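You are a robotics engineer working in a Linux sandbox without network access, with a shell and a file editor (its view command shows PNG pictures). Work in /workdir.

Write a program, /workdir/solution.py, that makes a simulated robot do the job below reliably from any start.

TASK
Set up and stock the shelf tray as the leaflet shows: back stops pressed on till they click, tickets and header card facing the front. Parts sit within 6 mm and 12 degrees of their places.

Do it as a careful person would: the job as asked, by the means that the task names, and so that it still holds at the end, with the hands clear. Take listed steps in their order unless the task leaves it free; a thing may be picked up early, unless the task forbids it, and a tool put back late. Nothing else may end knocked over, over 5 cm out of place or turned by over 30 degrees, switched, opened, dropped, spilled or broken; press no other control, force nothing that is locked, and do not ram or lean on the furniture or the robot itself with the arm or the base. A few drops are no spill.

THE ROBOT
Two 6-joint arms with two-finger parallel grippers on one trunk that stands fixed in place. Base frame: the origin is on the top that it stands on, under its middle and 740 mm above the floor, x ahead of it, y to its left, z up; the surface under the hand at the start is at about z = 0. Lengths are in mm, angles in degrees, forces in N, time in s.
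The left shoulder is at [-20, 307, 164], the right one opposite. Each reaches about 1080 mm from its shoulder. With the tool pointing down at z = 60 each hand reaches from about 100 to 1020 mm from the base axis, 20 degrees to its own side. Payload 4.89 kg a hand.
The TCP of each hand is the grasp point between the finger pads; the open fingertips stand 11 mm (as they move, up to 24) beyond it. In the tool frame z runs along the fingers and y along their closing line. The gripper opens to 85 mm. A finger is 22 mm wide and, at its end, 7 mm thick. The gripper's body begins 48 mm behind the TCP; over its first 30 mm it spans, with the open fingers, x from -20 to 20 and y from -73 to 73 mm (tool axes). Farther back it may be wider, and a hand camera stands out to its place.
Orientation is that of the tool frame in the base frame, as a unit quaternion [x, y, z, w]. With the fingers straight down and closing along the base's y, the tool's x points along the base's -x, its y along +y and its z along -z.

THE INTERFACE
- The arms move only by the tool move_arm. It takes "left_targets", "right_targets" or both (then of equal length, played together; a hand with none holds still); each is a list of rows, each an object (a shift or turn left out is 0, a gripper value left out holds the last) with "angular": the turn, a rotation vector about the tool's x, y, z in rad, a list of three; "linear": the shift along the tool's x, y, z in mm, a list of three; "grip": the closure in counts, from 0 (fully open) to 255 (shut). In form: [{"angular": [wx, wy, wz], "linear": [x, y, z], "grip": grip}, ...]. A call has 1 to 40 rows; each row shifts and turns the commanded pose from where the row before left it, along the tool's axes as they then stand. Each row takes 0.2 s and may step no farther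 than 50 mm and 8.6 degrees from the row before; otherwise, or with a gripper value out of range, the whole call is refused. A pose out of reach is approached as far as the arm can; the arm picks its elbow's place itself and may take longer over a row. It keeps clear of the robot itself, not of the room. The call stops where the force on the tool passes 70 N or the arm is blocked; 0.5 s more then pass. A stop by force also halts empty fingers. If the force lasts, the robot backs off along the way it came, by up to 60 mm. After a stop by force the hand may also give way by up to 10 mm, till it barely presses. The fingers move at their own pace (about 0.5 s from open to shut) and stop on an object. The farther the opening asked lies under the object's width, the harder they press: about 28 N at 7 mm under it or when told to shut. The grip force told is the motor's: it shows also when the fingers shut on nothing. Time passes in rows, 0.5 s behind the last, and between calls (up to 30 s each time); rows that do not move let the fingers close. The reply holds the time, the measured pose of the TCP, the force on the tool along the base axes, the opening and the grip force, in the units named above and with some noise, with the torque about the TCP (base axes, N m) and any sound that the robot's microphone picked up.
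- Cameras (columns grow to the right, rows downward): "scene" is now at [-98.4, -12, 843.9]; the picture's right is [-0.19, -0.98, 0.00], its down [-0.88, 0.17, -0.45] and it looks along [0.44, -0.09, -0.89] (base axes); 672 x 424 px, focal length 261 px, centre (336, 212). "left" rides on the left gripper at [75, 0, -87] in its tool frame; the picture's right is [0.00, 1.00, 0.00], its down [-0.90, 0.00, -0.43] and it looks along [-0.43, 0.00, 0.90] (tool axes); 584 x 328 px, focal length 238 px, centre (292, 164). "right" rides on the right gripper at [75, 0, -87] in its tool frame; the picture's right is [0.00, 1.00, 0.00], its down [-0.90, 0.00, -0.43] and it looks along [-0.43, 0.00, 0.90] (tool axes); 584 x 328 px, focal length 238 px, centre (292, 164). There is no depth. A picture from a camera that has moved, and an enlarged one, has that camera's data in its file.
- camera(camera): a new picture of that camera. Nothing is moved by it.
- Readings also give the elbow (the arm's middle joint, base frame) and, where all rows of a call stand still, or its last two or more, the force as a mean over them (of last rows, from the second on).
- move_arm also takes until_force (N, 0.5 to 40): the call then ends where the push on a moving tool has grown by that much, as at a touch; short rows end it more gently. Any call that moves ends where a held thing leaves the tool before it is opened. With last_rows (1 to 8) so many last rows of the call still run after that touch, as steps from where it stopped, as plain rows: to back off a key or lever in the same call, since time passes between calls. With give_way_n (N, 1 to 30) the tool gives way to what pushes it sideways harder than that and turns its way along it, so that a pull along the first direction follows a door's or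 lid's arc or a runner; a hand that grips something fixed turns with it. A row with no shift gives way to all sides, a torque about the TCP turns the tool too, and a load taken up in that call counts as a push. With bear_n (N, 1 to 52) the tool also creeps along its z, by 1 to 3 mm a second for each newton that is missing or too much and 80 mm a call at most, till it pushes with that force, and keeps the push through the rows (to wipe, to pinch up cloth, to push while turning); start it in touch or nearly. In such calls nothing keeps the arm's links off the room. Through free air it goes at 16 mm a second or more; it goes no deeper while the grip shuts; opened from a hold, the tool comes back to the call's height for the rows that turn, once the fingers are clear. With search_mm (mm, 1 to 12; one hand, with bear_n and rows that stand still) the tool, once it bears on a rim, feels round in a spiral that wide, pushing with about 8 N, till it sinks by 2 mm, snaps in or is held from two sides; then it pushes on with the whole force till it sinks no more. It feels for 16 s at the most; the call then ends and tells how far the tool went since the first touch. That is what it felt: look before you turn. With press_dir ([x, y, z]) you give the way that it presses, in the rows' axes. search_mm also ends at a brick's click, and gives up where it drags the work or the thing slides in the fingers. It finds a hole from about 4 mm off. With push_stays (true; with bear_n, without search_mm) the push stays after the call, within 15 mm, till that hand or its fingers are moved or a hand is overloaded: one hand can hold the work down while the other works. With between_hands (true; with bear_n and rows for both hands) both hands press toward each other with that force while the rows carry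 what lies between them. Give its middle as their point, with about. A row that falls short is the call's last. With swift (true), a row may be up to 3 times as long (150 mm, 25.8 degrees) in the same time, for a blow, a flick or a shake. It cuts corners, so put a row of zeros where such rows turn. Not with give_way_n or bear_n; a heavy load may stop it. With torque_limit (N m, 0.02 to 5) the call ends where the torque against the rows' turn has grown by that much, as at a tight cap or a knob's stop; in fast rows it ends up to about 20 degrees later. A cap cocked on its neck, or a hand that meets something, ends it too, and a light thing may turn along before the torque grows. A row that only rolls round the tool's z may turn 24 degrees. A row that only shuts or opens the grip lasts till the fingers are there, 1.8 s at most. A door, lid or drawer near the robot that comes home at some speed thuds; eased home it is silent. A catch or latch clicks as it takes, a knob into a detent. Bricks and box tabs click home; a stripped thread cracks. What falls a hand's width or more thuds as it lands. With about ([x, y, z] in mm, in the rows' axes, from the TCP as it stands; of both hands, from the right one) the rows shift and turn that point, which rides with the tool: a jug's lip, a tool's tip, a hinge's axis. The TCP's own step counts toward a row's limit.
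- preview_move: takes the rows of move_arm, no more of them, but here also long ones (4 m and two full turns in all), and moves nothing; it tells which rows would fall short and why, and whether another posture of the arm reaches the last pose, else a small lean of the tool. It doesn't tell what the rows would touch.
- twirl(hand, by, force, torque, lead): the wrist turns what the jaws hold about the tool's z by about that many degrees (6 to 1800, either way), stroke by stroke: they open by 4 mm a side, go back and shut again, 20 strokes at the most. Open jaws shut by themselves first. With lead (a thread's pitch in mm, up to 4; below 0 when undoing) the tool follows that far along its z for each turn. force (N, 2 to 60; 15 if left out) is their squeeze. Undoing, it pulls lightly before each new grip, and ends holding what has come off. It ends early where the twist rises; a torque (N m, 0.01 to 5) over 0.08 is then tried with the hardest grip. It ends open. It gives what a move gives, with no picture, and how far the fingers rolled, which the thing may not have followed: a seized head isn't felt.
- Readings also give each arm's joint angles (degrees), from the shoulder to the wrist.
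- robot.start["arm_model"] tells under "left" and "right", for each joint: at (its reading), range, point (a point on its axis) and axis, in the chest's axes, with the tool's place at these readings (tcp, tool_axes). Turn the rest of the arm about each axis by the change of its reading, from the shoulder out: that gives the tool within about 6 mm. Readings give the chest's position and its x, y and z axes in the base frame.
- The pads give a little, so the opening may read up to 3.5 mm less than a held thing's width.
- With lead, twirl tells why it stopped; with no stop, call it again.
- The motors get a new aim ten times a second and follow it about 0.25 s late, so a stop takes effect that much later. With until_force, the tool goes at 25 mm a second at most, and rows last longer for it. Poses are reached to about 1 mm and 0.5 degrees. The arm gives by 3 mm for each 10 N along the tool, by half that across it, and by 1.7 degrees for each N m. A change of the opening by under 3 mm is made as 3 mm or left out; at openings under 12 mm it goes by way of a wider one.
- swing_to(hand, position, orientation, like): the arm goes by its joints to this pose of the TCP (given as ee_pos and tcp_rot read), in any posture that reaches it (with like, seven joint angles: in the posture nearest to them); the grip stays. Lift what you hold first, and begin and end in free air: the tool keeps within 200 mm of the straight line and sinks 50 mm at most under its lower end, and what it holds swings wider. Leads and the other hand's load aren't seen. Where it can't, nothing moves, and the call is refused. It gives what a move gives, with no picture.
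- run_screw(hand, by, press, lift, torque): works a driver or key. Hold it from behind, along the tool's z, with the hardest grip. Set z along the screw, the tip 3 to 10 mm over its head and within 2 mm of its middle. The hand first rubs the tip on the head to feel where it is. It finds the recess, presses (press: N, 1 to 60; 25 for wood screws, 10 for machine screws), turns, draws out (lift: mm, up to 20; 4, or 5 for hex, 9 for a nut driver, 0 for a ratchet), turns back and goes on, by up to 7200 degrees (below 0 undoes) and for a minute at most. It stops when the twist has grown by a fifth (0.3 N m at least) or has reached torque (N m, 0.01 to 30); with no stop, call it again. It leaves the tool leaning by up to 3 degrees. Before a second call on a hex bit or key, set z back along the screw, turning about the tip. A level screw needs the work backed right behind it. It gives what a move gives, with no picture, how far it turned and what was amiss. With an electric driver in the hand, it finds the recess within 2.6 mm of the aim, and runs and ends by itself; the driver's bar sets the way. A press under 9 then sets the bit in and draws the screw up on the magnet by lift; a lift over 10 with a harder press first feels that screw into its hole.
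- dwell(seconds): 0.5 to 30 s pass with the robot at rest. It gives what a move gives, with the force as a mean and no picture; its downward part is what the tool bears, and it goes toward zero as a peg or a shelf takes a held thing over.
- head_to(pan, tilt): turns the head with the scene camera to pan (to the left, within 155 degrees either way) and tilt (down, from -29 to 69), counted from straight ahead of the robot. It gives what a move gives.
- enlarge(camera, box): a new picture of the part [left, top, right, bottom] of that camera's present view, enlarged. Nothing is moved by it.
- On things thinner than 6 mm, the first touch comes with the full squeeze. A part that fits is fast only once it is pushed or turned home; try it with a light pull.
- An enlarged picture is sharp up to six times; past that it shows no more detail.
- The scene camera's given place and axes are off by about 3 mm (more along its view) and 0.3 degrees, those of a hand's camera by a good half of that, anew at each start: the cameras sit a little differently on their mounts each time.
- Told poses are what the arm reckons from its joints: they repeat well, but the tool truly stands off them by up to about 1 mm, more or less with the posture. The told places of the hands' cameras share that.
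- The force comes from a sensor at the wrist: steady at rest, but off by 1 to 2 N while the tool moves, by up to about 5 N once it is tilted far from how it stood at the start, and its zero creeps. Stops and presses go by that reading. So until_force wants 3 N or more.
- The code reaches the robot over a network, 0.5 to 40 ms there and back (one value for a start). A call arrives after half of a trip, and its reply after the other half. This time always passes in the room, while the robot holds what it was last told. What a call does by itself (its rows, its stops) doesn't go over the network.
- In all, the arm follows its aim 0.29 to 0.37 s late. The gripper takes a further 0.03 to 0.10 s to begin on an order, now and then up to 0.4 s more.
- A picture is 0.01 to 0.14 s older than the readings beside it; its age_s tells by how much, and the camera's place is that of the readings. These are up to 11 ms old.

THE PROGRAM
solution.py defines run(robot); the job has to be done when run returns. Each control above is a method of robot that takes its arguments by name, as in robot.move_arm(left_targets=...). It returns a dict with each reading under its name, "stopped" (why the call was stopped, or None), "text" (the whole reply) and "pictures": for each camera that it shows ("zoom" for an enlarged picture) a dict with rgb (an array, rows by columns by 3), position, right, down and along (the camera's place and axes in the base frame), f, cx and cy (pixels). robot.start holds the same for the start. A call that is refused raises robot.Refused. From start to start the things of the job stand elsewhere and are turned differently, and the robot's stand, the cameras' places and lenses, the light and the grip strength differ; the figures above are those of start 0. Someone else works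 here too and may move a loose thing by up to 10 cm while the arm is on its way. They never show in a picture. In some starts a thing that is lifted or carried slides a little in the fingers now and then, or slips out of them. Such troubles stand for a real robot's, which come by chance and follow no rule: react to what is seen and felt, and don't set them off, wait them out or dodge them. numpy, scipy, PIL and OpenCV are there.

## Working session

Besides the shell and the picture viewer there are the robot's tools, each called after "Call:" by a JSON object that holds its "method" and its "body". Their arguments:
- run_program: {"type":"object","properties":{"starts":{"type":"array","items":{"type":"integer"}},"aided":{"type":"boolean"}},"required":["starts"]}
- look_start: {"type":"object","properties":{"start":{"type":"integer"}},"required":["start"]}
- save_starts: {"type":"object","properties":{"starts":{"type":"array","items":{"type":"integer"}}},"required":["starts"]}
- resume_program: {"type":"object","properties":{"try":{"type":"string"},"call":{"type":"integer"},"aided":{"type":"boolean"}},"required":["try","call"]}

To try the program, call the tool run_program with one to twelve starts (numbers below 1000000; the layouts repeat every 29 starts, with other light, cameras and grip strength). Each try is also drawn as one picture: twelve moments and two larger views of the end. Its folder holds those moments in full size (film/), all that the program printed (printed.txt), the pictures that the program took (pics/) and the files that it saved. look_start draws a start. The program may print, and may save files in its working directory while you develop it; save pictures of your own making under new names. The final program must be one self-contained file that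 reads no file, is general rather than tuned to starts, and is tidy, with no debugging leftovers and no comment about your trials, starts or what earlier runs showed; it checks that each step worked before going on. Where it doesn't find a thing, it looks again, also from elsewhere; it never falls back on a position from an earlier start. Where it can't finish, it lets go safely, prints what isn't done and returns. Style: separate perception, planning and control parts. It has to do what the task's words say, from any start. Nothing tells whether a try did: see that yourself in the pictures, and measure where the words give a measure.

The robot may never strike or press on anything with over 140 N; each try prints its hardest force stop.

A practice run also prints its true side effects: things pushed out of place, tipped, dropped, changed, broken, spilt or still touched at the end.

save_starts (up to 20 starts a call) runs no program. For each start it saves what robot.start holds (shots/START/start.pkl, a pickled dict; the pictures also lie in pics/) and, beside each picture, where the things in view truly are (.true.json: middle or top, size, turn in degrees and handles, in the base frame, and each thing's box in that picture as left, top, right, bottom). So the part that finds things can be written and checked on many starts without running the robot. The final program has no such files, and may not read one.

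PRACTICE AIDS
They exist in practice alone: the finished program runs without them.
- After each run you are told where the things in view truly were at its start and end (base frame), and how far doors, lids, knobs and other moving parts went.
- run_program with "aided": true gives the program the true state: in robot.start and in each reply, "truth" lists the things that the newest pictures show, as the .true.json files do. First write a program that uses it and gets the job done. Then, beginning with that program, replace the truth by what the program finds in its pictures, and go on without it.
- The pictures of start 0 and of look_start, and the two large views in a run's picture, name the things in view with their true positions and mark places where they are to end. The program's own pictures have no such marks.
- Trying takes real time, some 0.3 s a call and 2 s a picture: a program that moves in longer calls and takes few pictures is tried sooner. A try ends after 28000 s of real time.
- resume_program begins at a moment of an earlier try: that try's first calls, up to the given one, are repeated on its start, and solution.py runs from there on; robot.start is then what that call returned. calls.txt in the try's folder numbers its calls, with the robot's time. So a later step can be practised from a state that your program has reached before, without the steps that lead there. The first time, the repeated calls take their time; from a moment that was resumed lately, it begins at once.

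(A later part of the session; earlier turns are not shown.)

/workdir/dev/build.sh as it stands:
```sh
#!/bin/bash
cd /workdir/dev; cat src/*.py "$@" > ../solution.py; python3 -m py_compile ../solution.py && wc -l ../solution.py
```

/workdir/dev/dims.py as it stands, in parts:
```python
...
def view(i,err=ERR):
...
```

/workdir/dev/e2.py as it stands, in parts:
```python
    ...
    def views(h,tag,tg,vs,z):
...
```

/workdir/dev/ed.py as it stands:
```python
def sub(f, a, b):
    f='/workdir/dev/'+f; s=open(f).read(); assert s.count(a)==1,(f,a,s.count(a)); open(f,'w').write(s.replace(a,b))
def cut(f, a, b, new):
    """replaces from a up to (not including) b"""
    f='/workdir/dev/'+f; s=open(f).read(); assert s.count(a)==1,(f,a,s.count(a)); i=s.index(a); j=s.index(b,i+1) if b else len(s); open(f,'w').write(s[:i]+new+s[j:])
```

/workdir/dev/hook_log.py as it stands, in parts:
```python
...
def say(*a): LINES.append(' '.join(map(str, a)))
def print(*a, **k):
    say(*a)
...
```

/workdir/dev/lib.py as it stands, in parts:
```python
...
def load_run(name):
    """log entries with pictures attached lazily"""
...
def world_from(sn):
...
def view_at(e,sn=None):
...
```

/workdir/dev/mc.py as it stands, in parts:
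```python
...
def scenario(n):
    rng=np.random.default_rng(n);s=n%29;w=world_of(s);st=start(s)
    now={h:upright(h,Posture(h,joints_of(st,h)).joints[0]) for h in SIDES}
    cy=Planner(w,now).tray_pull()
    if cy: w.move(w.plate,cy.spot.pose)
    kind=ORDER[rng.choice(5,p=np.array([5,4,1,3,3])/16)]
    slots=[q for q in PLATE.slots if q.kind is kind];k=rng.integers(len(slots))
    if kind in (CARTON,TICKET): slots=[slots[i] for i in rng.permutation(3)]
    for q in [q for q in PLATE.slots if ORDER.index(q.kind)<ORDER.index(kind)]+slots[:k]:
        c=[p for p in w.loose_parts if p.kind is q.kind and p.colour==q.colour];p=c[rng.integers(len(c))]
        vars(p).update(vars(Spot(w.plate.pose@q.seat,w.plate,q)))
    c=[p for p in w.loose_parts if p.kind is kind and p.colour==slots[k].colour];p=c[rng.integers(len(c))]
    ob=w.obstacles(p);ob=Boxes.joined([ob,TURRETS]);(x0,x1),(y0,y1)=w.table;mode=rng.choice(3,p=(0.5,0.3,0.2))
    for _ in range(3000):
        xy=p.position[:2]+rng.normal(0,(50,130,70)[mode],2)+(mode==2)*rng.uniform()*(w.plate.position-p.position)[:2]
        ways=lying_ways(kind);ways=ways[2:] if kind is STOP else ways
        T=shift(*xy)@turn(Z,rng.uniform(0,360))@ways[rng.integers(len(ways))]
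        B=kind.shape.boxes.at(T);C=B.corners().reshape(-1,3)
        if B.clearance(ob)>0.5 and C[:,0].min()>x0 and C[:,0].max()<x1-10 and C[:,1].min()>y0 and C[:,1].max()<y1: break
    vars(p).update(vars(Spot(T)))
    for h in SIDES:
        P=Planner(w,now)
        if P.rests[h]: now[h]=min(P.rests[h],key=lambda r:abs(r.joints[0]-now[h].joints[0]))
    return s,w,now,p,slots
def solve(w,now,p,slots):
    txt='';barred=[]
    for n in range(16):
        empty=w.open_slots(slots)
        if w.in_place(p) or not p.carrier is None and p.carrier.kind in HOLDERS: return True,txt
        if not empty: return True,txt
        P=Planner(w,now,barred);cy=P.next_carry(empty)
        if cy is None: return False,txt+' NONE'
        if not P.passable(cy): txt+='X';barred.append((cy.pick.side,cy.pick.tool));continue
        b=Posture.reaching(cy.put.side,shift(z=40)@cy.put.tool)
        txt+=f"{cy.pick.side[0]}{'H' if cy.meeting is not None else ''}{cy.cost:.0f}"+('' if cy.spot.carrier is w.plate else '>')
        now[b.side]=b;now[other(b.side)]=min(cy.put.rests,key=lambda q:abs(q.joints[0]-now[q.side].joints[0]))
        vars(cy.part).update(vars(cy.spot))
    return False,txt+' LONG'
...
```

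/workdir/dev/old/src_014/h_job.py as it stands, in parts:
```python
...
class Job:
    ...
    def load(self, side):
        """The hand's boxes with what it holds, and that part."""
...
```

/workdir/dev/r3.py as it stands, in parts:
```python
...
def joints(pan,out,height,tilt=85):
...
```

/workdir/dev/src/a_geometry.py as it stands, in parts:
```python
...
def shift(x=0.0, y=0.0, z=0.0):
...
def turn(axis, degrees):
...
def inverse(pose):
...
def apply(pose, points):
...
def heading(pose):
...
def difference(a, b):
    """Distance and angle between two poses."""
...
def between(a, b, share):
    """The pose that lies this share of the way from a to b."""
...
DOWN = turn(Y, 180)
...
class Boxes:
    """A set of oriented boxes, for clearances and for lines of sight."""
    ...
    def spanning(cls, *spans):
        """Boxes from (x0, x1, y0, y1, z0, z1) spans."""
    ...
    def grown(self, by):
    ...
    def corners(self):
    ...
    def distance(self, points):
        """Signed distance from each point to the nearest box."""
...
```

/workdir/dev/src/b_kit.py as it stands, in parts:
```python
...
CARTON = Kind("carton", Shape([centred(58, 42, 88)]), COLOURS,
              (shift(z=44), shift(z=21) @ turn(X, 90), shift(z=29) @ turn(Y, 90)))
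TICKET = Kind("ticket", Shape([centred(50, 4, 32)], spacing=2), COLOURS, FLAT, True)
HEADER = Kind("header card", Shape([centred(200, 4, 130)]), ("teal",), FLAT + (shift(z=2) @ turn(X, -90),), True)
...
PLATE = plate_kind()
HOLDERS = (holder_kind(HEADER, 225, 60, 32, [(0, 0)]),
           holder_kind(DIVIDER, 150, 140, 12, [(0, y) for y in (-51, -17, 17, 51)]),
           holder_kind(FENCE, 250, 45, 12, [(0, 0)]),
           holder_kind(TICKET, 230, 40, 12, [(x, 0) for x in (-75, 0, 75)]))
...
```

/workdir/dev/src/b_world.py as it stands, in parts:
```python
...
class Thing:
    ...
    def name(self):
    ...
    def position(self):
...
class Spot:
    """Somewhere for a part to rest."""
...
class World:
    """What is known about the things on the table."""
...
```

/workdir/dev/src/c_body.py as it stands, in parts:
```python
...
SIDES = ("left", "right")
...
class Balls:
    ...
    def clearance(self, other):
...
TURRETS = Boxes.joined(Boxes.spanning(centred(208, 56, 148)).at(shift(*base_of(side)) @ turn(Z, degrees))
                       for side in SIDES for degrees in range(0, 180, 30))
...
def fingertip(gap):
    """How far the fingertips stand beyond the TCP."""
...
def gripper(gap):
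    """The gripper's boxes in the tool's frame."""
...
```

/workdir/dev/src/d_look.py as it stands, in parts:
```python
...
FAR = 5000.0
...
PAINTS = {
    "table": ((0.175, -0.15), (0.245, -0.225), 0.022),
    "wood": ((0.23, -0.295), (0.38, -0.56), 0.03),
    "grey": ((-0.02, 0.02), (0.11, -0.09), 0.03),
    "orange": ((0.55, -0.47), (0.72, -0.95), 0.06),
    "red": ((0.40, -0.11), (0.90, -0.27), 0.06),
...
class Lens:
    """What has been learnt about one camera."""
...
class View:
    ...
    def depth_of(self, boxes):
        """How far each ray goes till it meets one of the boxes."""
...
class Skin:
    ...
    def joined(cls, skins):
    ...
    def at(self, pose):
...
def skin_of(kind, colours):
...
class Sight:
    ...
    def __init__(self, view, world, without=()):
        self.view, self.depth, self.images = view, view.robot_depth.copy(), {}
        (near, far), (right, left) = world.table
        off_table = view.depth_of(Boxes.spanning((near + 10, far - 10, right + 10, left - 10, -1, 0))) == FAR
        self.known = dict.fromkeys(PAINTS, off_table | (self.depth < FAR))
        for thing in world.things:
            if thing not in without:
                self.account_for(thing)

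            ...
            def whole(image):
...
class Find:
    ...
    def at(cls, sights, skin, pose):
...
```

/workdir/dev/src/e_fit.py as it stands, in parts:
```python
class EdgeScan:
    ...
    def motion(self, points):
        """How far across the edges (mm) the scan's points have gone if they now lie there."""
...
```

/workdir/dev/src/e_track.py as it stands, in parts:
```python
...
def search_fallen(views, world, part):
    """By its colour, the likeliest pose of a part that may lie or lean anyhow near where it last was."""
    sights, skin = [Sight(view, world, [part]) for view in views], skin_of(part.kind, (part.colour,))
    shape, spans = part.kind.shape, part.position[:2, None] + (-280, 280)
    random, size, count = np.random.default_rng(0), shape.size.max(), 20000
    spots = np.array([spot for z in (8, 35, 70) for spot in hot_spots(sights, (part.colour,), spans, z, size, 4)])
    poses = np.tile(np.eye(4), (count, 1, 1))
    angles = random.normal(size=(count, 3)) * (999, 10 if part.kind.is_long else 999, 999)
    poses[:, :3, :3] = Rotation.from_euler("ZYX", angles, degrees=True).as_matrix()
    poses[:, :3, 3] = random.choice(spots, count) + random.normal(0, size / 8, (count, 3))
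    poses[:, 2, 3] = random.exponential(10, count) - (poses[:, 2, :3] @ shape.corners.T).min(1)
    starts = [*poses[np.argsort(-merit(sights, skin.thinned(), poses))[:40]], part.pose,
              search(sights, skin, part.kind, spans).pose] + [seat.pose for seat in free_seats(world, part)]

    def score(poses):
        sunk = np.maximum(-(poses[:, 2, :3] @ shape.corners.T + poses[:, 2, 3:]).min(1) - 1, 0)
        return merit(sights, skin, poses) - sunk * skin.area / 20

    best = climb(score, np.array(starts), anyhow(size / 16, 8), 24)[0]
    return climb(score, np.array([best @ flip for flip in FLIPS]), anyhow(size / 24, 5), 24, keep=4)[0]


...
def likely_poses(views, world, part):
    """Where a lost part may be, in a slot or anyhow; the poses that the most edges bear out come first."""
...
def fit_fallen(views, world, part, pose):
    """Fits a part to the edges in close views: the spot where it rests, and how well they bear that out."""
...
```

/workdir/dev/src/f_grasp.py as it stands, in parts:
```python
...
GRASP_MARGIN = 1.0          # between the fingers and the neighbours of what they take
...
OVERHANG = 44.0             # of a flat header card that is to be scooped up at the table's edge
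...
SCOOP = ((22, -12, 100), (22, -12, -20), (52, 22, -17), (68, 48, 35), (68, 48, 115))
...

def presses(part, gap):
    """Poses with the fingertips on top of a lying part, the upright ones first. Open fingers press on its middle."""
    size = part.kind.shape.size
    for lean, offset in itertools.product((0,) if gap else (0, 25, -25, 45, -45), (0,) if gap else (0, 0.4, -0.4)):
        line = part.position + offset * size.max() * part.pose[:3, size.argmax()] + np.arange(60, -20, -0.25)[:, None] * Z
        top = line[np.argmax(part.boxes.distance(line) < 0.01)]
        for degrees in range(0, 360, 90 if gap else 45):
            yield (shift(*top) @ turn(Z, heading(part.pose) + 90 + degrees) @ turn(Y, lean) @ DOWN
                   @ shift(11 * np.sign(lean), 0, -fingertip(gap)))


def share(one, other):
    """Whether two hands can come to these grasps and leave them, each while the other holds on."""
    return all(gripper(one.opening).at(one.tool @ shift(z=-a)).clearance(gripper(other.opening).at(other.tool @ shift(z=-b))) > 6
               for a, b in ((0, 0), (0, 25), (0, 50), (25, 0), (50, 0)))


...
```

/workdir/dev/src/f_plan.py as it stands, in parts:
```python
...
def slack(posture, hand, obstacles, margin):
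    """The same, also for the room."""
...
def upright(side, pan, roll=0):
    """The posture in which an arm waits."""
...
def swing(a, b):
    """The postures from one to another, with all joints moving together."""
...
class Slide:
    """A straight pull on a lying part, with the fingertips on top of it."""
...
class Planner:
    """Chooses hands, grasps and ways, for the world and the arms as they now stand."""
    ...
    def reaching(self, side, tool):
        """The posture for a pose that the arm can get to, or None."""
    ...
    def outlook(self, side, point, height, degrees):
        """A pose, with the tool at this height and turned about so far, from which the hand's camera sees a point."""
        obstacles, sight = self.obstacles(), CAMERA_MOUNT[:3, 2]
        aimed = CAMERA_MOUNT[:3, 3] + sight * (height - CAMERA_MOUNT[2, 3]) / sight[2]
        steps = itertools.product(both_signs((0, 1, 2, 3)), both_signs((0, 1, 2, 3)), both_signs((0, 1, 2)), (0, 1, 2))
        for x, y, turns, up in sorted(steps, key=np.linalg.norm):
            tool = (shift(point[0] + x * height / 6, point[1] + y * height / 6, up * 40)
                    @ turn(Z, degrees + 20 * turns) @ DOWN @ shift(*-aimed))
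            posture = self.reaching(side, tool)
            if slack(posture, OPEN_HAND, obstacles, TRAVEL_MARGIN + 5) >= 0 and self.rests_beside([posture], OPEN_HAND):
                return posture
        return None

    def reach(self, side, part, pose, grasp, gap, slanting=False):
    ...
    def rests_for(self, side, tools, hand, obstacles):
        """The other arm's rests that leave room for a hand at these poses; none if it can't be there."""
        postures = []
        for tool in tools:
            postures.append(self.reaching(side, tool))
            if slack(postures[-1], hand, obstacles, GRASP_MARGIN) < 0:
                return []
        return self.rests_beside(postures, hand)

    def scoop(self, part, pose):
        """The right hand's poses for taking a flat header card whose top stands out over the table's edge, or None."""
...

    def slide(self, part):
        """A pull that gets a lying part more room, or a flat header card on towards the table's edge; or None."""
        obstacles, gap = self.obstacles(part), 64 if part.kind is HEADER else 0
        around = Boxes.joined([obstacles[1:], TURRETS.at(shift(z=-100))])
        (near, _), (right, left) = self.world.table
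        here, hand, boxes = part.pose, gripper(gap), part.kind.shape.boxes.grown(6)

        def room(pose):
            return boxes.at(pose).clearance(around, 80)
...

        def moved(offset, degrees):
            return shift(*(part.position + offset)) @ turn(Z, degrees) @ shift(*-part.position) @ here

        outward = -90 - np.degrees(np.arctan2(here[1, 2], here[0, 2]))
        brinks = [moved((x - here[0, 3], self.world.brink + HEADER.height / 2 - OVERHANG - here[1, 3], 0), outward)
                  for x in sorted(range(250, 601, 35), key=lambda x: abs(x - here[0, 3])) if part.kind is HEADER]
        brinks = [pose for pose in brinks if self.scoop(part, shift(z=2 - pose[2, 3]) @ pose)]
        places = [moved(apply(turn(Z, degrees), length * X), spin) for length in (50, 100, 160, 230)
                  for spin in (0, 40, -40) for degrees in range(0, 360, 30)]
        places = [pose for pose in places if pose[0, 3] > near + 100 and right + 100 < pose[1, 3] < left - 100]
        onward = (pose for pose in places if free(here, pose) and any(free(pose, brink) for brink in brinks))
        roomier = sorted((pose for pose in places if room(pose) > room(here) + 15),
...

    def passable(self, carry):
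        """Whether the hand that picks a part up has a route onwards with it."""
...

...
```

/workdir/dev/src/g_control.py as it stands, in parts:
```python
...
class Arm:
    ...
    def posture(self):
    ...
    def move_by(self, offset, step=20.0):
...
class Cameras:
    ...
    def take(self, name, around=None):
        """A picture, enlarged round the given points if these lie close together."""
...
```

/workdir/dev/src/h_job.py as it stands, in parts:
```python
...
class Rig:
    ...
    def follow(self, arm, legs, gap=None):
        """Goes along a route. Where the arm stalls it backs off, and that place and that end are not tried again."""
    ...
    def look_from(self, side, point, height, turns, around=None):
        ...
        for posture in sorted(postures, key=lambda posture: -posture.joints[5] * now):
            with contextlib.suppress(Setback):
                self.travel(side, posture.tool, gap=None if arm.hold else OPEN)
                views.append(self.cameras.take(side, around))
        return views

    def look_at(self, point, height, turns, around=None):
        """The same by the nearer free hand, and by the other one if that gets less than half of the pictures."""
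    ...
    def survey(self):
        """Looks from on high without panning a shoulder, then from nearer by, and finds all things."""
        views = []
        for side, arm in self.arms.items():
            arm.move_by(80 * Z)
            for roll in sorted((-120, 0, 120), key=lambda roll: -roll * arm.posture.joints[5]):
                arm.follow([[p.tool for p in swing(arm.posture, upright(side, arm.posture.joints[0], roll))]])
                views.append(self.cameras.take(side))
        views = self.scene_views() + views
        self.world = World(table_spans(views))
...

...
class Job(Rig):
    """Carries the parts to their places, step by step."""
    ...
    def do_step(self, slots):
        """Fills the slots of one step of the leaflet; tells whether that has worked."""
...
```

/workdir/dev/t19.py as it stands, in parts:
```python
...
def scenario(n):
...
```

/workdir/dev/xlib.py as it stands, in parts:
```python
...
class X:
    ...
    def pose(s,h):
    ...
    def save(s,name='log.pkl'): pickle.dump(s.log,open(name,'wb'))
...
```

```bash
cd /workdir/dev; python3 - <<'EOF'
from ed import *
sub('src/f_plan.py','''        places = [moved(apply(turn(Z, degrees), length * X), spin) for length in (50, 100, 160, 230)
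                  for spin in (0, 40, -40) for degrees in range(0, 360, 30)]''','''        places = [moved(apply(turn(Z, heading(here) + degrees), length * X), spin) for length in (50, 100, 160, 230, 300)
                  for spin in (0, 15, -15, 45, -45) for degrees in range(0, 360, 15)]''')
EOF
export OMP_NUM_THREADS=1 OPENBLAS_NUM_THREADS=1; (timeout 500 python3 t19.py "range(0,87,2)" > /tmp/mc0.txt 2>&1 & timeout 500 python3 t19.py "range(1,87,2)" > /tmp/mc1.txt 2>&1; wait); cat /tmp/mc[01].txt | wc -l; grep -v "^ok" /tmp/mc[01].txt -h | cut -c1-170; cat /tmp/mc[01].txt | grep -o "[0-9]*s$" | sort -n | tail -3
```

```text
87
FAIL 0 brink -895 [ 405. -452.    7.] 1s
FAIL 30 brink -700 [ 661. -208.    7.] 1s
FAIL 52 brink -645 [ 352. -247.    7.] l[ 309. -401.]/0 l[ 259. -401.]/0 l[ 259. -451.]/0 l[ 307. -438.]/0 l[ 321. -390.]/0 r[ 320. -624.]/90 4s
FAIL 58 brink -895 [ 406. -443.    7.] 1s
FAIL 5 brink -595 [ 700. -182.    7.] 1s
FAIL 29 brink -895 [ 405. -448.    7.] 1s
FAIL 45 brink -700 [ 668. -268.    7.] r[ 709. -240.]/-0 2s
FAIL 59 brink -700 [ 672. -224.    7.] 1s
4s
4s
4s
```

```bash
cd /workdir/dev; python3 - <<'EOF'
from ed import *
cut('src/f_plan.py','    def slide(self, part):','    def passable(self, carry):','''    def pull(self, part, start, end):
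        """How a hand can draw a lying part from one pose to another, or None."""
        obstacles, gap = self.obstacles(part), 64 if part.kind is HEADER else 0
        motions = [between(start, end, share) @ inverse(start) for share in np.linspace(0, 1, 9)]
        for tool, side in itertools.product(presses(part.kind, start, gap), SIDES):
            tools = [tool @ shift(z=-out) for out in (90, 60, 30)] + [motion @ tool for motion in motions]
            rests = self.rests_for(side, tools + [tools[-1] @ shift(z=-60)], gripper(gap), obstacles)
            if rests:
                return Slide(part, side, gap, tool, motions[-1], rests)
        return None

    def slide(self, part):
        """A pull that gets a lying part more room, or a flat header card on towards the table's edge; or None."""
        around = Boxes.joined([self.obstacles(part)[1:], TURRETS.at(shift(z=-100))])
        (near, _), (right, left) = self.world.table
        here, boxes = part.pose, part.kind.shape.boxes.grown(6)

        def room(pose):
            return boxes.at(pose).clearance(around, 80)

        def free(a, b):
            least = min(room(a), 0) - 1.5
            return room(b) > 0 and all(room(between(a, b, share)) > least for share in np.linspace(0, 1, 16))

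        def moved(offset, degrees):
            return shift(*(part.position + offset)) @ turn(Z, degrees) @ shift(*-part.position) @ here

        outward = -90 - np.degrees(np.arctan2(here[1, 2], here[0, 2]))
        brinks = [moved((x - here[0, 3], self.world.brink + HEADER.height / 2 - OVERHANG - here[1, 3], 0), outward)
                  for x in sorted(range(250, 601, 35), key=lambda x: abs(x - here[0, 3]))]
        brinks = [pose for pose in brinks if self.scoop(part, pose)]
        places = [moved(apply(turn(Z, heading(here) + degrees), length * X), spin) for length in (50, 100, 160, 230, 300)
                  for spin in (0, 15, -15, 45, -45) for degrees in range(0, 360, 15)]
        places = [pose for pose in places if pose[0, 3] > near + 100 and right + 100 < pose[1, 3] < left - 100 and free(here, pose)]
        onward = (pose for pose in places if any(free(pose, brink) and self.pull(part, pose, brink) for brink in brinks))
        roomier = sorted((pose for pose in places if room(pose) > room(here) + 15),
                         key=lambda pose: sum(difference(here, pose)) / 4 - room(pose))
        ends = itertools.chain((pose for pose in brinks if free(here, pose)), onward, roomier[:20])
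        return next(filter(None, (self.pull(part, here, end) for end in ends)), None)

''')
sub('src/f_plan.py','''            postures.append(self.reaching(side, tool))
            if slack(postures[-1], hand, obstacles, GRASP_MARGIN) < 0:
                return []
''','''            posture = self.reaching(side, tool)
            if slack(posture, hand, obstacles, GRASP_MARGIN) < 0 or postures and abs(posture.joints - postures[-1].joints).max() > 90:
                return []
            postures.append(posture)
''')
sub('src/f_plan.py','''leave room for a hand at these poses; none if it can't be there."""''','''leave room for a hand that goes through these poses; none if it can't."""''')
cut('src/f_grasp.py','def presses(part, gap):','def share(one, other):','''def presses(kind, pose, gap):
    """Poses with the fingertips on top of a lying part, the upright ones first. Open fingers press on its middle."""
    size, boxes = kind.shape.size, kind.shape.boxes.at(pose)
    for lean, offset in [(0, 0)] if gap else itertools.product((0, 25, -25, 45, -45), (0, 0.4, -0.4)):
        line = pose[:3, 3] + offset * size.max() * pose[:3, size.argmax()] + np.arange(60, -20, -0.25)[:, None] * Z
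        top = line[np.argmax(boxes.distance(line) < 0.01)]
        for degrees in (90, 270, 0, 180) if gap else range(0, 360, 45):
            yield (shift(*top) @ turn(Z, heading(pose) + degrees) @ turn(Y, lean) @ DOWN
                   @ shift(-11 * np.sign(lean), 0, -fingertip(gap)))


''')
EOF
cat > /tmp/t.py <<'EOF'
import sys;sys.path.insert(0,'/workdir/dev')
from t19 import *
T=shift(300,0,2)@turn(X,90)
for t in list(presses(TICKET,T,0))[::24]: print(gripper(0).at(t).corners()[...,2].min().round(1),end=' ')
print()
for n in (0,30,5,52):
    s,w,now,p=scenario(n);P=Planner(w,now);ob=P.obstacles(p);print(n,p.position.round(),{h:np.round(P.pans[h]) for h in SIDES},[(t.kind.name[:7],round(p.boxes.clearance(t.boxes,99))) for t in w.things if t is not p and not t.carrier and p.boxes.clearance(t.boxes,99)<80])
    print('  ',[[round(slack(P.reaching(side,t@shift(z=-o)),gripper(64),ob,1)) for o in (0,90)] for side in SIDES for t in presses(HEADER,p.pose,64)])
EOF
python3 /tmp/t.py
```

```text
4.0 -5.3 -5.3 -11.6 -11.6 
0 [ 405. -452.    7.] {'left': array([-169.,  169.]), 'right': array([-169.,  -60.])} [('header ', 0), ('fence h', 39), ('ticket ', 44)]
   [[-99, -99], [-99, -99], [-99, -99], [-99, -99], [-99, -99], [-99, -99], [-99, -99], [-99, -99]]
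30 [ 661. -208.    7.] {'left': array([-169.,  169.]), 'right': array([-169.,  169.])} [('leaflet', -1), ('header ', 0), ('fence h', 42)]
   [[8, 18], [8, 30], [6, 29], [6, 29], [8, 18], [8, 30], [6, 29], [6, 29]]
5 [ 700. -182.    7.] {'left': array([-169.,  169.]), 'right': array([-169.,  169.])} [('header ', 0)]
   [[-33, 3], [-33, 18], [-33, 18], [-33, 18], [3, 3], [8, 16], [6, 16], [6, 16]]
52 [ 352. -247.    7.] {'left': array([-169.,  169.]), 'right': array([-169.,  169.])} [('leaflet', 74), ('header ', 0), ('fence h', 16), ('ticket ', 38)]
   [[8, 30], [8, 30], [6, 30], [6, 30], [8, 30], [-99, -99], [6, 30], [6, 30]]
```

```bash
cd /workdir/dev; python3 - <<'EOF'
from ed import *
sub('src/f_grasp.py','''[(0, 0)] if gap else itertools.product((0, 25, -25, 45, -45), (0, 0.4, -0.4)):''','''itertools.product((0, 25, -25, 45, -45), (0,) if gap else (0, 0.4, -0.4)):''')
sub('src/f_grasp.py','shift(-11 * np.sign(lean)','shift(11 * np.sign(lean)')
sub('mc.py','''        if cy is None: return False,txt+' NONE'
''','''        if cy is None:
            sl=P.slide(p)
            if not sl: return False,txt+' NONE'
            p.pose=sl.motion@p.pose;txt+=f'[S{sl.side[0]}{sl.tool[2,2]:.1f}]';continue
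''')
sub('mc.py','Boxes.joined([ob,TURRETS])','Boxes.joined([ob,TURRETS.grown(np.array([-26,-7,200]))])')
EOF
python3 /tmp/t.py | head -1; export OMP_NUM_THREADS=1 OPENBLAS_NUM_THREADS=1; (timeout 500 python3 t19.py "range(0,87,2)" > /tmp/mc0.txt 2>&1 & timeout 500 python3 t19.py "range(1,87,2)" > /tmp/mc1.txt 2>&1; wait); cat /tmp/mc[01].txt | wc -l; grep -v "^ok" /tmp/mc[01].txt -h | cut -c1-170; cat /tmp/mc[01].txt | grep -o "[0-9]*s$" | sort -n | tail -3; grep -h "^ok \(0\|52\) " /tmp/mc0.txt; ./build.sh hook_log.py; cat > hook_x.py <<'EOF'


def MAIN(job):
    arm = job.arms["right"]
    arm.move_by(200 * Z)
    job.survey()
    w = job.world
    for q in PLATE.slots[:-1]:
        p = next(p for p in w.kit if p.kind is q.kind and p.carrier is not w.plate and (p.colour == q.colour or q.kind is not CARTON))
        vars(p).update(vars(Spot(w.plate.pose @ q.seat, w.plate, q)), found=True, doubtful=False, colour=q.colour)
    for t in w.kit: say('   kit', t.name, t.found, t.position.round(), round(heading(t.pose)))
    p = next(p for p in w.kit if p.kind is HEADER)
    H = next(t for t in w.kit if t.kind is HOLDERS[0])
    p.pose, p.found, p.carrier, p.slot, p.colour = H.pose @ shift(z=120), False, None, None, 'teal'
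    print('done', job.do_step(PLATE.slots[-1:]))
EOF
./build.sh hook_log.py hook_x.py
```

```text
4.0 4.0 4.0 4.0 4.0 
87
FAIL 0 brink -895 [ 405. -452.    7.] 2s
FAIL 30 brink -700 [ 661. -208.    7.] 1s
FAIL 58 brink -895 [ 406. -443.    7.] 1s
FAIL 5 brink -595 [ 700. -182.    7.] 0s
FAIL 29 brink -895 [ 405. -448.    7.] 1s
FAIL 45 brink -700 [ 668. -268.    7.] r[ 709. -240.]/-0 2s
FAIL 59 brink -700 [ 672. -224.    7.] 0s
4s
4s
5s
ok 52 brink -645 [ 352. -247.    7.] l[ 309. -401.]/0 r[ 320. -624.]/90 scoop header card holder True 2s
2698 ../solution.py
2713 ../solution.py
```

Call:
{"method": "resume_program", "body": {"try": "036_start154", "call": 401, "aided": true}}

```text
start 154: the program ran to its end; ended at 1124 s after 2 calls; force stops 0; side effects: none; picture: runs/048_start154/film.png
truly, at the start (base frame, mm): shelf tray plate middle [328.0, -100.0, 18.0], turned -90.0 degrees; lane divider middle [272.0, 95.0, 36.0], turned -2.0 degrees; lane divider middle [273.0, 129.0, 36.0], turned -2.0 degrees; lane divider middle [274.0, 163.0, 36.0], turned -2.0 degrees; lane divider middle [276.0, 197.0, 36.0], turned -2.0 degrees; front fence middle [493.0, -166.0, 26.0], turned -92.0 degrees; header card middle [513.0, -424.0, 73.0], turned -77.0 degrees; mini liner carton middle [147.0, -207.0, 44.0], turned -85.0 degrees; cotton swab carton middle [348.0, -366.0, 44.0], turned -80.0 degrees; fabric plaster carton middle [150.0, -83.0, 44.0], turned -13.0 degrees; back stop middle [131.0, 264.0, 36.0], turned -69.0 degrees; back stop middle [274.0, 276.0, 36.0], turned -112.0 degrees; back stop middle [366.0, 330.0, 8.0], turned 121.0 degrees; card holder middle [513.0, -424.0, 20.0], turned -77.0 degrees; shelf tray leaflet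 middle [663.0, -72.0, 133.0], turned -96.0 degrees; ticket card box middle [723.0, -700.0, 38.0], turned -86.0 degrees
truly, at the end (base frame, mm): shelf tray plate middle [328.0, -100.0, 18.0], turned -90.0 degrees; lane divider middle [335.0, -211.0, 40.0], turned 0.0 degrees; lane divider middle [336.0, -137.0, 40.0], turned 0.0 degrees; lane divider middle [336.0, -63.0, 40.0], turned 0.0 degrees; lane divider middle [336.0, 11.0, 40.0], turned 0.0 degrees; front fence middle [265.0, -101.0, 30.0], turned -90.0 degrees; header card middle [437.0, -441.0, 7.0], turned -79.0 degrees; mini liner carton middle [293.0, -28.0, 56.0], turned -91.0 degrees; purple price ticket middle [242.0, -26.0, 28.0], turned -90.0 degrees; cotton swab carton middle [294.0, -101.0, 56.0], turned -90.0 degrees; green price ticket middle [242.0, -100.0, 28.0], turned -90.0 degrees; fabric plaster carton middle [294.0, -176.0, 56.0], turned -90.0 degrees; red price ticket middle [242.0, -174.0, 28.0], turned -90.0 degrees; back stop middle [328.0, -100.0, 48.0], turned -90.0 degrees; back stop middle [328.0, -26.0, 48.0], turned -90.0 degrees; back stop middle [328.0, -174.0, 48.0], turned 90.0 degrees
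t) @ self.aim, step)
    ~~~~~~~^^^^^^^^^^^^^^^^^^^^^^^^^^^^^^^^^
  File "solution.py", line 2060, in go
    self.follow([[self.aim, tool]], step=step)
    ~~~~~~~~~~~^^^^^^^^^^^^^^^^^^^^^^^^^^^^^^^
  File "solution.py", line 2049, in follow
    raise Setback(f"the {self.side} arm didn't get through: {stopped or 'it fell short'}")
<run_path>.Setback: the left arm didn't get through: it fell short
```

```bash
cd /workdir/dev; python3 - <<'EOF'
from ed import *
sub('src/h_job.py','''            arm.move_by(80 * Z)
            for roll in sorted((-120, 0, 120), key=lambda roll: -roll * arm.posture.joints[5]):
                arm.follow([[p.tool for p in swing(arm.posture, upright(side, arm.posture.joints[0], roll))]])
                views.append(self.cameras.take(side))
''','''            with contextlib.suppress(Setback):
                arm.move_by(80 * Z)
                for roll in sorted((-120, 0, 120), key=lambda roll: -roll * arm.posture.joints[5]):
                    arm.follow([[p.tool for p in swing(arm.posture, upright(side, arm.posture.joints[0], roll))]])
                    views.append(self.cameras.take(side))
''')
EOF
cat > mkresume.py <<'EOF'
# mkresume.py run call 'python lines for MAIN' -> hook_x.py with the logged world restored
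import pickle,sys,base64
R=pickle.load(open(f'/workdir/runs/{sys.argv[1]}/log.pkl','rb'));n=int(sys.argv[2])
sn=[e['world'] for e in R['log'] if e.get('world') and e['n']<=n][-1]
open('/workdir/dev/hook_x.py','w').write(f'''

import base64
def MAIN(job):
    sn = pickle.loads(base64.b64decode({base64.b64encode(pickle.dumps(sn))!r}))
    w = job.world = World(sn['table'])
    for t,(k,c,p,ci,si,f,d) in zip(w.kit,sn['kit']):
        t.colour,t.pose,t.found,t.doubtful=c,p.copy(),f,d;t.carrier=None if ci is None else w.kit[ci];t.slot=None if ci is None else t.carrier.kind.slots[si]
    for k,v in sn['lenses'].items(): job.cameras.lenses[k]=Lens(*v)
    for name in ('scene','left','right'): job.cameras.whole[name]=job.cameras.robot.camera(camera=name)['pictures'][name]
    _s,_c=Job.slide,Job.scoop
    def sl(j,s): say('== SLIDE',s.part.name,s.side,s.part.position.round(),'to',(s.motion@s.part.pose)[:3,3].round(),round(heading(s.motion)),s.tool[:3,2].round(2));_s(j,s)
    def sc(j,p,t): say('== SCOOP',p.position.round(),p.doubtful,p.pose[:3,2].round(2));_c(j,p,t)
    Job.slide,Job.scoop=sl,sc
'''+''.join('    '+l+'\n' for l in sys.argv[3].split('\n')))
EOF
grep -n "Setback\|== CARRY.*header\|fallen" ../runs/036_start154/trace.txt | tail -6 | cut -c1-160; grep "^#39[0-9]\|^#40[0-3]" ../runs/036_start154/trace.txt | cut -c1-110 | tail -6
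python3 mkresume.py 036_start154 396 "p=next(p for p in w.kit if p.kind is HEADER);H=next(t for t in w.kit if t.kind is HOLDERS[0])
p.pose,p.found,p.carrier,p.slot=H.pose@shift(z=120),False,None,None
print('done',job.do_step(PLATE.slots[-1:]))"; ./build.sh hook_log.py hook_x.py
```

```text
232:Setback: the fence slipped out of the fingers.
243:   fallen fence 3 [ 492.1 -168.2   26. ] up [0. 0. 1.] head 88 fence holder sup 0.73
473:== CARRY (after #367) header card right right cost 1.7 from [ 512. -425.   73.] to [ 410.5 -101.1   77. ] -90 plate grasp [ 0.  0. 61.] [ 0.  0. -1.] 4.0
484:Setback: the header card slipped out of the fingers.
493:   fallen header card 3 [ 435.8 -441.8    6.6] up [-0.98 -0.2  -0.07] head -79 None sup 0.68
#390 t1086 r travel<look_from<look_at<read_print<prepare [322.8, -464.2, 123.1] F[0.6, -0.2, 0.1] T[0.02, 0.09
#392 t1093 r travel<look_from<look_at<read_print<prepare [549.2, -418.2, 123.1] F[0.2, -0.4, 0.0] T[0.05, 0.02
#394 t1100 r travel<look_from<look_at<read_print<prepare [411.7, -446.2, 123.3] F[0.8, 0.0, 0.2] T[0.01, 0.14,
#396 t1107 r travel<look_from<look_at<read_print<prepare [461.0, -436.2, 123.2] F[0.1, -0.4, 0.1] T[0.06, 0.0,
#398 t1112 r travel<look_from<look_at<read_print<prepare [364.7, -394.7, 123.2] F[0.8, -0.3, 0.3] T[0.05, 0.09
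#400 t1119 r travel<look_from<look_at<read_print<prepare [501.0, -495.0, 123.2] F[0.6, -0.2, -0.2] T[0.04, 0.0
2716 ../solution.py
```

Call:
{"method": "resume_program", "body": {"try": "036_start154", "call": 401, "aided": true}}

```text
start 154: the program ran to its end; ended at 1448 s after 121 calls; force stops 0; side effects: st header on the floor; picture: runs/049_start154/film.png
truly, at the start (base frame, mm): shelf tray plate middle [328.0, -100.0, 18.0], turned -90.0 degrees; lane divider middle [272.0, 95.0, 36.0], turned -2.0 degrees; lane divider middle [273.0, 129.0, 36.0], turned -2.0 degrees; lane divider middle [274.0, 163.0, 36.0], turned -2.0 degrees; lane divider middle [276.0, 197.0, 36.0], turned -2.0 degrees; front fence middle [493.0, -166.0, 26.0], turned -92.0 degrees; header card middle [513.0, -424.0, 73.0], turned -77.0 degrees; mini liner carton middle [147.0, -207.0, 44.0], turned -85.0 degrees; cotton swab carton middle [348.0, -366.0, 44.0], turned -80.0 degrees; fabric plaster carton middle [150.0, -83.0, 44.0], turned -13.0 degrees; back stop middle [131.0, 264.0, 36.0], turned -69.0 degrees; back stop middle [274.0, 276.0, 36.0], turned -112.0 degrees; back stop middle [366.0, 330.0, 8.0], turned 121.0 degrees; card holder middle [513.0, -424.0, 20.0], turned -77.0 degrees; shelf tray leaflet middle [663.0, -72.0, 133.0], turned -96.0 degrees; ticket card box middle [723.0, -700.0, 38.0], turned -86.0 degrees
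truly, at the end (base frame, mm): shelf tray plate middle [328.0, -100.0, 18.0], turned -90.0 degrees; lane divider middle [335.0, -211.0, 40.0], turned 0.0 degrees; lane divider middle [336.0, -137.0, 40.0], turned 0.0 degrees; lane divider middle [336.0, -63.0, 40.0], turned 0.0 degrees; lane divider middle [336.0, 11.0, 40.0], turned 0.0 degrees; front fence middle [265.0, -101.0, 30.0], turned -90.0 degrees; header card middle [287.0, -1059.0, -738.0], turned -35.0 degrees; mini liner carton middle [293.0, -28.0, 56.0], turned -91.0 degrees; purple price ticket middle [242.0, -26.0, 28.0], turned -90.0 degrees; cotton swab carton middle [294.0, -101.0, 56.0], turned -90.0 degrees; green price ticket middle [242.0, -100.0, 28.0], turned -90.0 degrees; fabric plaster carton middle [294.0, -176.0, 56.0], turned -90.0 degrees; red price ticket middle [242.0, -174.0, 28.0], turned -90.0 degrees; back stop middle [328.0, -100.0, 48.0], turned -90.0 degrees; back stop middle [328.0, -26.0, 48.0], turned -90.0 degrees; back stop middle [328.0, -174.0, 48.0], turned 90.0 degrees
done False
```

```bash
cd /workdir/dev; f=../runs/049_start154/trace.txt; grep -n "SLIDE\|SCOOP\|fallen\| slide\| scoop\|Setback\|print " $f | grep -v "look_from" | cut -c1-190 | head -40; python3 - <<'EOF'
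import pickle
R=pickle.load(open('/workdir/runs/049_start154/log.pkl','rb'));last=None
for e in R['log']:
    for t in e['truth'] or []:
        if 'header' in t['name'] and t['centre']!=last: last=t['centre'];print(e['n'],t['centre'],t['yaw'],t['tilt'])
EOF
```

```text
9:   fallen header card 3 [ 435.8 -441.6    6.7] up [-0.98 -0.2  -0.07] head 101 None sup 0.63
12:   print header card 1 votes 0 head -79 up -0.07
15:   print header card 2 votes 0 head -79 up -0.07
18:   print header card 3 votes 0 head -79 up -0.07
21:   print header card 4 votes 0 head -79 up -0.07
24:   print header card 5 votes 0 head -79 up -0.07
27:   print header card 6 votes 0 head -79 up -0.07
28:== SLIDE header card right [ 436. -441.    7.] to [ 425. -784.    7.] 79 [ 0.  0. -1.]
32:#32 t1207 r slide<sl<work_free<MAIN [425.9, -752.4, 21.7] F[0.6, 2.5, 8.3] T[0.01, 0.11, 0.0] g64.4/2.0  
33:#33 t1208 r slide<sl<work_free<MAIN [424.7, -784.2, 21.6] F[0.5, 2.2, 8.3] T[0.07, 0.03, -0.03] g64.4/1.6  
34:#34 t1210 r slide<sl<work_free<MAIN [424.5, -784.4, 79.5] F[0.2, 0.0, -0.3] T[0.0, 0.03, -0.04] g63.6/0.2  
42:   fallen header card 3 [ 404.6 -742.     2. ] up [-0.13 -0.99  0.  ] head -8 None sup 0.25
63:   fallen header card 3 [ 403.4 -750.6    2. ] up [-0.14 -0.99 -0.  ] head 172 None sup 0.27
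65:== SLIDE header card right [ 405. -737.    2.] to [ 390. -784.    2.] 5 [ 0.  0. -1.]
69:#76 t1323 r slide<sl<work_free<MAIN [390.2, -784.2, 21.9] F[0.5, 1.5, 5.4] T[0.05, 0.04, -0.02] g64.0/0.6  
70:#77 t1325 r slide<sl<work_free<MAIN [390.2, -783.9, 80.0] F[0.6, -0.5, -0.3] T[0.06, 0.05, -0.03] g64.0/0.1  heard: thud
78:   fallen header card 3 [  538.7 -1048.7    75.6] up [-0.64 -0.59  0.49] head -53 None sup 0.02
106:   fallen header card 2 [ 748.7 -181.5    2. ] up [-0.78  0.63  0.  ] head -129 None sup 0.00
1 [437.0, -441.0, 7.0] -79.0 94
32 [406.0, -731.0, 2.0] -15.0 90
33 [403.0, -765.0, 2.0] -8.0 90
75 [403.0, -766.0, 2.0] -8.0 90
76 [393.0, -811.0, 2.0] -3.0 90
77 [289.0, -1055.0, -738.0] -35.0 90
78 [287.0, -1059.0, -738.0] -35.0 90
```

```bash
cd /workdir/dev; sed -n 172,214p src/d_look.py; sed -n 243,268p src/d_look.py; grep -n -A14 "^def edge_paints" src/*.py | cut -d- -f3-; python3 - <<'EOF'
from lib import *
R=load_run('049_start154');P=[e for e in R['pics'] if 35<=e['n']<=47]
W=Image.new('RGB',(500*3,281*2))
for i,e in enumerate([e for e in P if e['side']!='scene'][:6]): W.paste(Image.open(e['file']).resize((500,281)),((i%3)*500,(i//3)*281))
W.save('/tmp/a.png')
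EOF
```

```text
    def joined(cls, skins):
        groups = [group for skin in skins for group in skin.groups]
        return cls([(colours, *(np.concatenate([g[k] for g in groups if g[0] == colours]) for k in (1, 2)))
                    for colours in dict.fromkeys(group[0] for group in groups)])

    @classmethod
    def on(cls, boxes, colours, pitch):
        points, normals = [], []
        for centre, axes, half in zip(boxes.centres, boxes.axes, boxes.halves):
            for axis, sign in itertools.product(range(3), (-1, 1)):
                marks = [np.linspace(-1, 1, max(2, round(2 * h / pitch) + 1)) * max(h - 4, 0.87 * h) if h > 4 else [0.0]
                         for h in half]
                marks[axis] = [sign * half[axis]]
                spots = np.array(list(itertools.product(*marks)))
                points.append(centre + spots @ axes.T)
                normals.append(np.tile(sign * axes[:, axis] * 4 * half.prod() / half[axis] / len(spots), (len(spots), 1)))
        points, normals = np.concatenate(points), np.concatenate(normals)
        outside = boxes.distance(points + 0.5 * unit(normals)) > 0.1
        return cls([(colours, points[outside], normals[outside])])

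    def thinned(self):
        """About a third of the patches."""
        rows = [np.random.default_rng(0).random(len(group[1])) < 0.35 for group in self.groups]
        return Skin([(colours, points[r], normals[r]) for (colours, points, normals), r in zip(self.groups, rows)])

    def at(self, pose):
        return Skin([(colours, apply(pose, points), normals @ pose[:3, :3].T) for colours, points, normals in self.groups])


@functools.lru_cache(maxsize=None)
def skin_of(kind, colours):
    boxes = kind.shape.boxes
    pitch = np.sqrt(np.prod(np.sort(kind.shape.size)[1:]) / 30)
    if kind is HEADER:
        return Skin.joined([Skin.on(Boxes.spanning((-100, 100, -2, 2, 20, 65)), colours, 15),
                            Skin.on(Boxes.spanning((-100, 100, -2, 2, -35, 20)), colours + ("grey",), pitch)])
    if kind is PLATE:
        return Skin.on(boxes[[0, -1]], colours, pitch)
    if kind in HOLDERS:
        return Skin.on(boxes[:1], colours + kind.slots[0].kind.colours, 0.8 * pitch)
    return Skin.on(boxes, colours, pitch)


            against = 0.4 * (1 - self.view.member(colours)) + 0.6 * self.view.member(["table"])
            self.images[colours] = np.dstack([fresh - against, whole(self.depth)])
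        return self.images[colours]


def weigh(sights, skin, poses):
    """For each pose, the area that speaks for it less that against it, and the sum of both."""
    total, seen = np.zeros((2, len(poses)))
    for sight in sights:
        view = sight.view
        local = (inverse(view.pose) @ poses).astype(np.float32)
        rows = np.nonzero(view.covers(view.project(poses[:, :3, 3])[0], -0.6 * view.size[1]))[0]
        for colours, points, normals in skin.groups if len(rows) else ():
            spots = local[rows, :3, :3] @ points.T.astype(np.float32) + local[rows, :3, 3:]
            distances = np.linalg.norm(spots, axis=1)
            areas = np.maximum(-(local[rows, :3, :3] @ normals.T.astype(np.float32) * spots).sum(1) / distances, 0)
            scales = np.maximum(spots[:, 2:], 1) / view.focal
            layers = sample(sight.evidence(colours), (spots[:, :2] / scales).transpose(0, 2, 1) + view.centre, 0)
            areas *= (distances < layers[..., 1]) * np.minimum(1, 2.5 / scales[:, 0]) * view.lens.trust
            total[rows] += (areas * layers[..., 0]).sum(1)
            seen[rows] += (areas * np.abs(layers[..., 0])).sum(1)
    return total, seen


def merit(sights, skin, poses):
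    """Rewards poses that explain much and are contradicted little."""
src/e_stock.py:13:def edge_paints(thing):
    """The colours that tell a thing's edges from others: the header card is half white, the plate's slots are dark."""
    return {PLATE: None, HEADER: ("teal", "grey")}.get(thing.kind, (thing.colour,))


def refine(views, world, thing, reach):
    """Fits a thing that rests on the table or in a slot to the edges in the views, as far as they tell."""
    degrees = min(12, np.degrees(2 * reach / thing.kind.shape.size[:2].max()))
    pivot = shift(*thing.position) @ turn(Z, heading(thing.pose))
    fit = fit_outline(views, thing.kind.shape, thing.pose, on_table(reach, degrees), 1.6 * reach,
                      world.obstacles(thing), edge_paints(thing), pivot)
    unsure = (inverse(pivot) @ fit.pose)[:2, 3] * (fit.doubt[:2] > 1.3)
    fit.pose = pivot @ shift(*-unsure) @ inverse(pivot) @ fit.pose
    return fit

picture count differs 59 58
```

View /tmp/a.png

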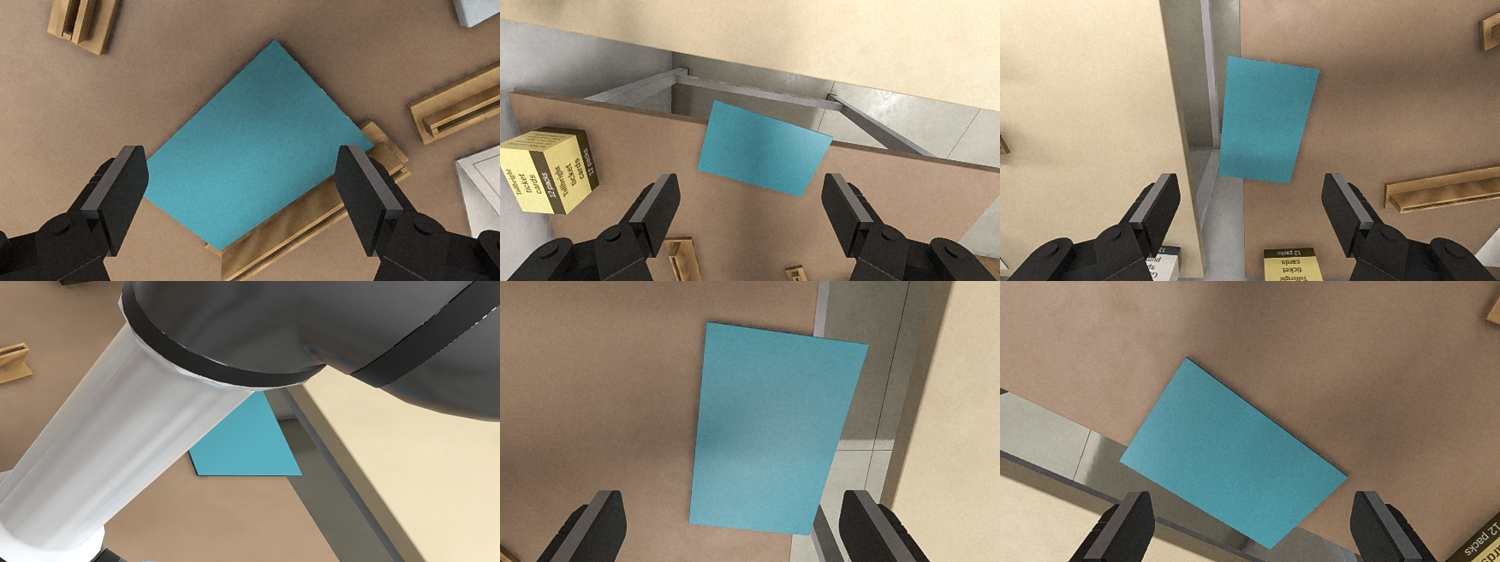

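```bash
cd /workdir/dev; python3 - <<'EOF'
from ed import *
sub('src/d_look.py','''        off_table = view.depth_of(Boxes.spanning((near + 10, far - 10, right + 10, left - 10, -1, 0))) == FAR
        self.known = dict.fromkeys(PAINTS, off_table | (self.depth < FAR))
''','''        off_table, far_off = (view.depth_of(Boxes.spanning((near + 10, far - 10, y, left - 10, -1, 0))) == FAR
                              for y in (world.brink, world.brink - HEADER.height / 2))
        self.known = dict.fromkeys(PAINTS, off_table | (self.depth < FAR))
        self.known["teal"] = far_off | (self.depth < FAR)       # the header card may stand out over the edge
''')
sub('src/d_look.py','''        (near, far), (right, left) = world.table
        off_table, far_off''','''        (near, far), (_, left) = world.table
        off_table, far_off''')
EOF
cat > /tmp/t.py <<'EOF'
import sys;sys.path.insert(0,'/workdir/dev')
from lib import *
R=load_run('049_start154');files=sorted((f for f in glob.glob('/workdir/runs/049_start154/pics/*.png') if not os.path.basename(f).startswith('000_')),key=lambda f:int(os.path.basename(f).split('_')[0]))
for e,f in zip(R['pics'],files[1:]): e['file']=f
P=[e for e in R['pics'] if 35<=e['n']<=47];print([(e['n'],e['side']) for e in P])
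sn=P[0]['world'];V=[view_at(e,sn) for e in P]
for dx in (0,30,-40):
    w=world_from(sn);p=next(t for t in w.kit if t.kind is HEADER);p.pose=shift(dx,dx)@p.pose
    for pose in likely_poses(V[:4],w,p)[:1]:
        sp,sup=fit_fallen(V[4:7],w,p,pose);print(pose[:3,3].round(),'->',sp.pose[:3,3].round(1),sp.pose[:3,2].round(2),round(sup,2))
for dy in (0,10,15,20,28):
    T=shift(403,-765+dy,2)@turn(Z,-8)@turn(X,90);sp,sup=fit_fallen(V[4:7],w,p,T);print(dy,sp.pose[:3,3].round(1),round(sup,2))
EOF
python3 /tmp/t.py
```

```text
picture count differs 59 58
[(36, 'right'), (38, 'right'), (40, 'right'), (41, 'scene'), (43, 'right'), (45, 'right'), (47, 'right')]
[ 398. -793.    2.] -> [ 399.2 -781.4    2. ] [-0.14 -0.99  0.  ] 0.29
[ 397. -797.    2.] -> [ 398.2 -789.     2. ] [-0.13 -0.99 -0.  ] 0.27
[ 398. -793.    2.] -> [ 399.2 -781.4    2. ] [-0.14 -0.99  0.  ] 0.29
0 [ 401.3 -766.4    2. ] 0.54
10 [ 401.3 -766.4    2. ] 0.53
15 [ 401.3 -766.3    2. ] 0.54
20 [ 403.4 -751.     2. ] 0.26
28 [ 404.  -746.5    2. ] 0.25
```

```bash
cd /workdir/dev; python3 - <<'EOF'
from ed import *
sub('src/d_look.py','''def skin_of(kind, colours):
''','''def skin_of(kind, colours, fallen=False):
    """What shows of a thing's faces; a holder hides the header card's foot."""
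''')
sub('src/d_look.py','(-100, 100, -2, 2, -35, 20)','(-100, 100, -2, 2, -65 if fallen else -35, 20)')
sub('src/e_track.py','skin_of(part.kind, (part.colour,))','skin_of(part.kind, (part.colour,), True)')
EOF
python3 /tmp/t.py | sed -n 3,5p; grep -n -B1 -A22 "^def presence" src/*.py | cut -d- -f3-; sed -n 20,82p src/e_stock.py
```

```text
[ 401. -766.    2.] -> [ 401.3 -766.3    2. ] [-0.14 -0.99  0.  ] 0.54
[ 401. -766.    2.] -> [ 401.3 -766.4    2. ] [-0.14 -0.99 -0.  ] 0.54
[ 401. -766.    2.] -> [ 401.3 -766.3    2. ] [-0.14 -0.99  0.  ] 0.54

src/e_stock.py:79:def presence(views, world, thing):
    """How the colours in the views agree with a thing's standing where it is thought to."""
    sights = [Sight(view, world, [thing] + world.riders(thing)) for view in views]
    return Find.at(sights, loaded_skin(world, thing), thing.pose)
    degrees = min(12, np.degrees(2 * reach / thing.kind.shape.size[:2].max()))
    pivot = shift(*thing.position) @ turn(Z, heading(thing.pose))
    fit = fit_outline(views, thing.kind.shape, thing.pose, on_table(reach, degrees), 1.6 * reach,
                      world.obstacles(thing), edge_paints(thing), pivot)
    unsure = (inverse(pivot) @ fit.pose)[:2, 3] * (fit.doubt[:2] > 1.3)
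    fit.pose = pivot @ shift(*-unsure) @ inverse(pivot) @ fit.pose
    return fit


def best_views(views, thing, count):
    """The views that show the most of a thing, and the most sharply."""
    points = apply(thing.pose, thing.kind.shape.outline.points[::9])
    return sorted(views, key=lambda view: -view.lens.trust * (
        view.shows(points) / np.maximum(view.project(points)[1], 1)).sum())[:count]


def orient_plate(views, world, pose):
    """The plate's outline is the same either way round, but only one way do its dark slots fit."""
    def brightness(view, fit):
        rims = apply(fit.pose, [apply(slot.floor, (x, y, slot.rim)) for slot in PLATE.slots if slot.kind is FENCE
                                for x in range(-100, 101, 5) for y in (-4, 4)])
        return sample(view.tones, view.project(rims)[0][None]).mean()

    plates = [Thing(PLATE, "grey", pose @ turn(Z, degrees)) for degrees in (0, 180)]
    views = best_views(views, plates[0], 3)
    ways = [[refine([view], world, plate, 6) for view in views] for plate in plates]
    fits = max(ways, key=lambda fits: sum(fit.support - brightness(view, fit) for view, fit in zip(views, fits)))
    return max(fits, key=lambda fit: fit.support).pose


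def tell_colours(sights, parts):
    """Gives like parts their colours, each as often as the others."""
    def agreement(colours):
        return sum(Find.at(sights, skin_of(part.kind, (colour,)), part.pose).share
                   for part, colour in zip(parts, itertools.cycle(colours)))

    for part, colour in zip(parts, itertools.cycle(max(itertools.permutations(parts[0].kind.colours), key=agreement))):
        part.colour = colour


def take_stock(views, world):
    """Finds in the views what is missing of the things that stand on the table."""
    sights = [Sight(view, world) for view in views]
    for thing in world.missing:
        find = search(sights, loaded_skin(world, thing), thing.kind, world.table)
        if not find.sure:
            continue
        riders, seen_before = world.riders(thing), thing.position.any()
        if seen_before and thing.kind.slots:
            find.pose = min(find.pose, find.pose @ turn(Z, 180), key=lambda pose: difference(pose, thing.pose)[1])
        elif thing.kind is PLATE:
            find.pose = orient_plate(views, world, find.pose)
        world.move(thing, find.pose)
        if riders and not seen_before:
            tell_colours(sights, riders)
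        for sight, new in itertools.product(sights, [thing] + riders):
            sight.account_for(new)


def presence(views, world, thing):
    """How the colours in the views agree with a thing's standing where it is thought to."""
    sights = [Sight(view, world, [thing] + world.riders(thing)) for view in views]
    return Find.at(sights, loaded_skin(world, thing), thing.pose)
```

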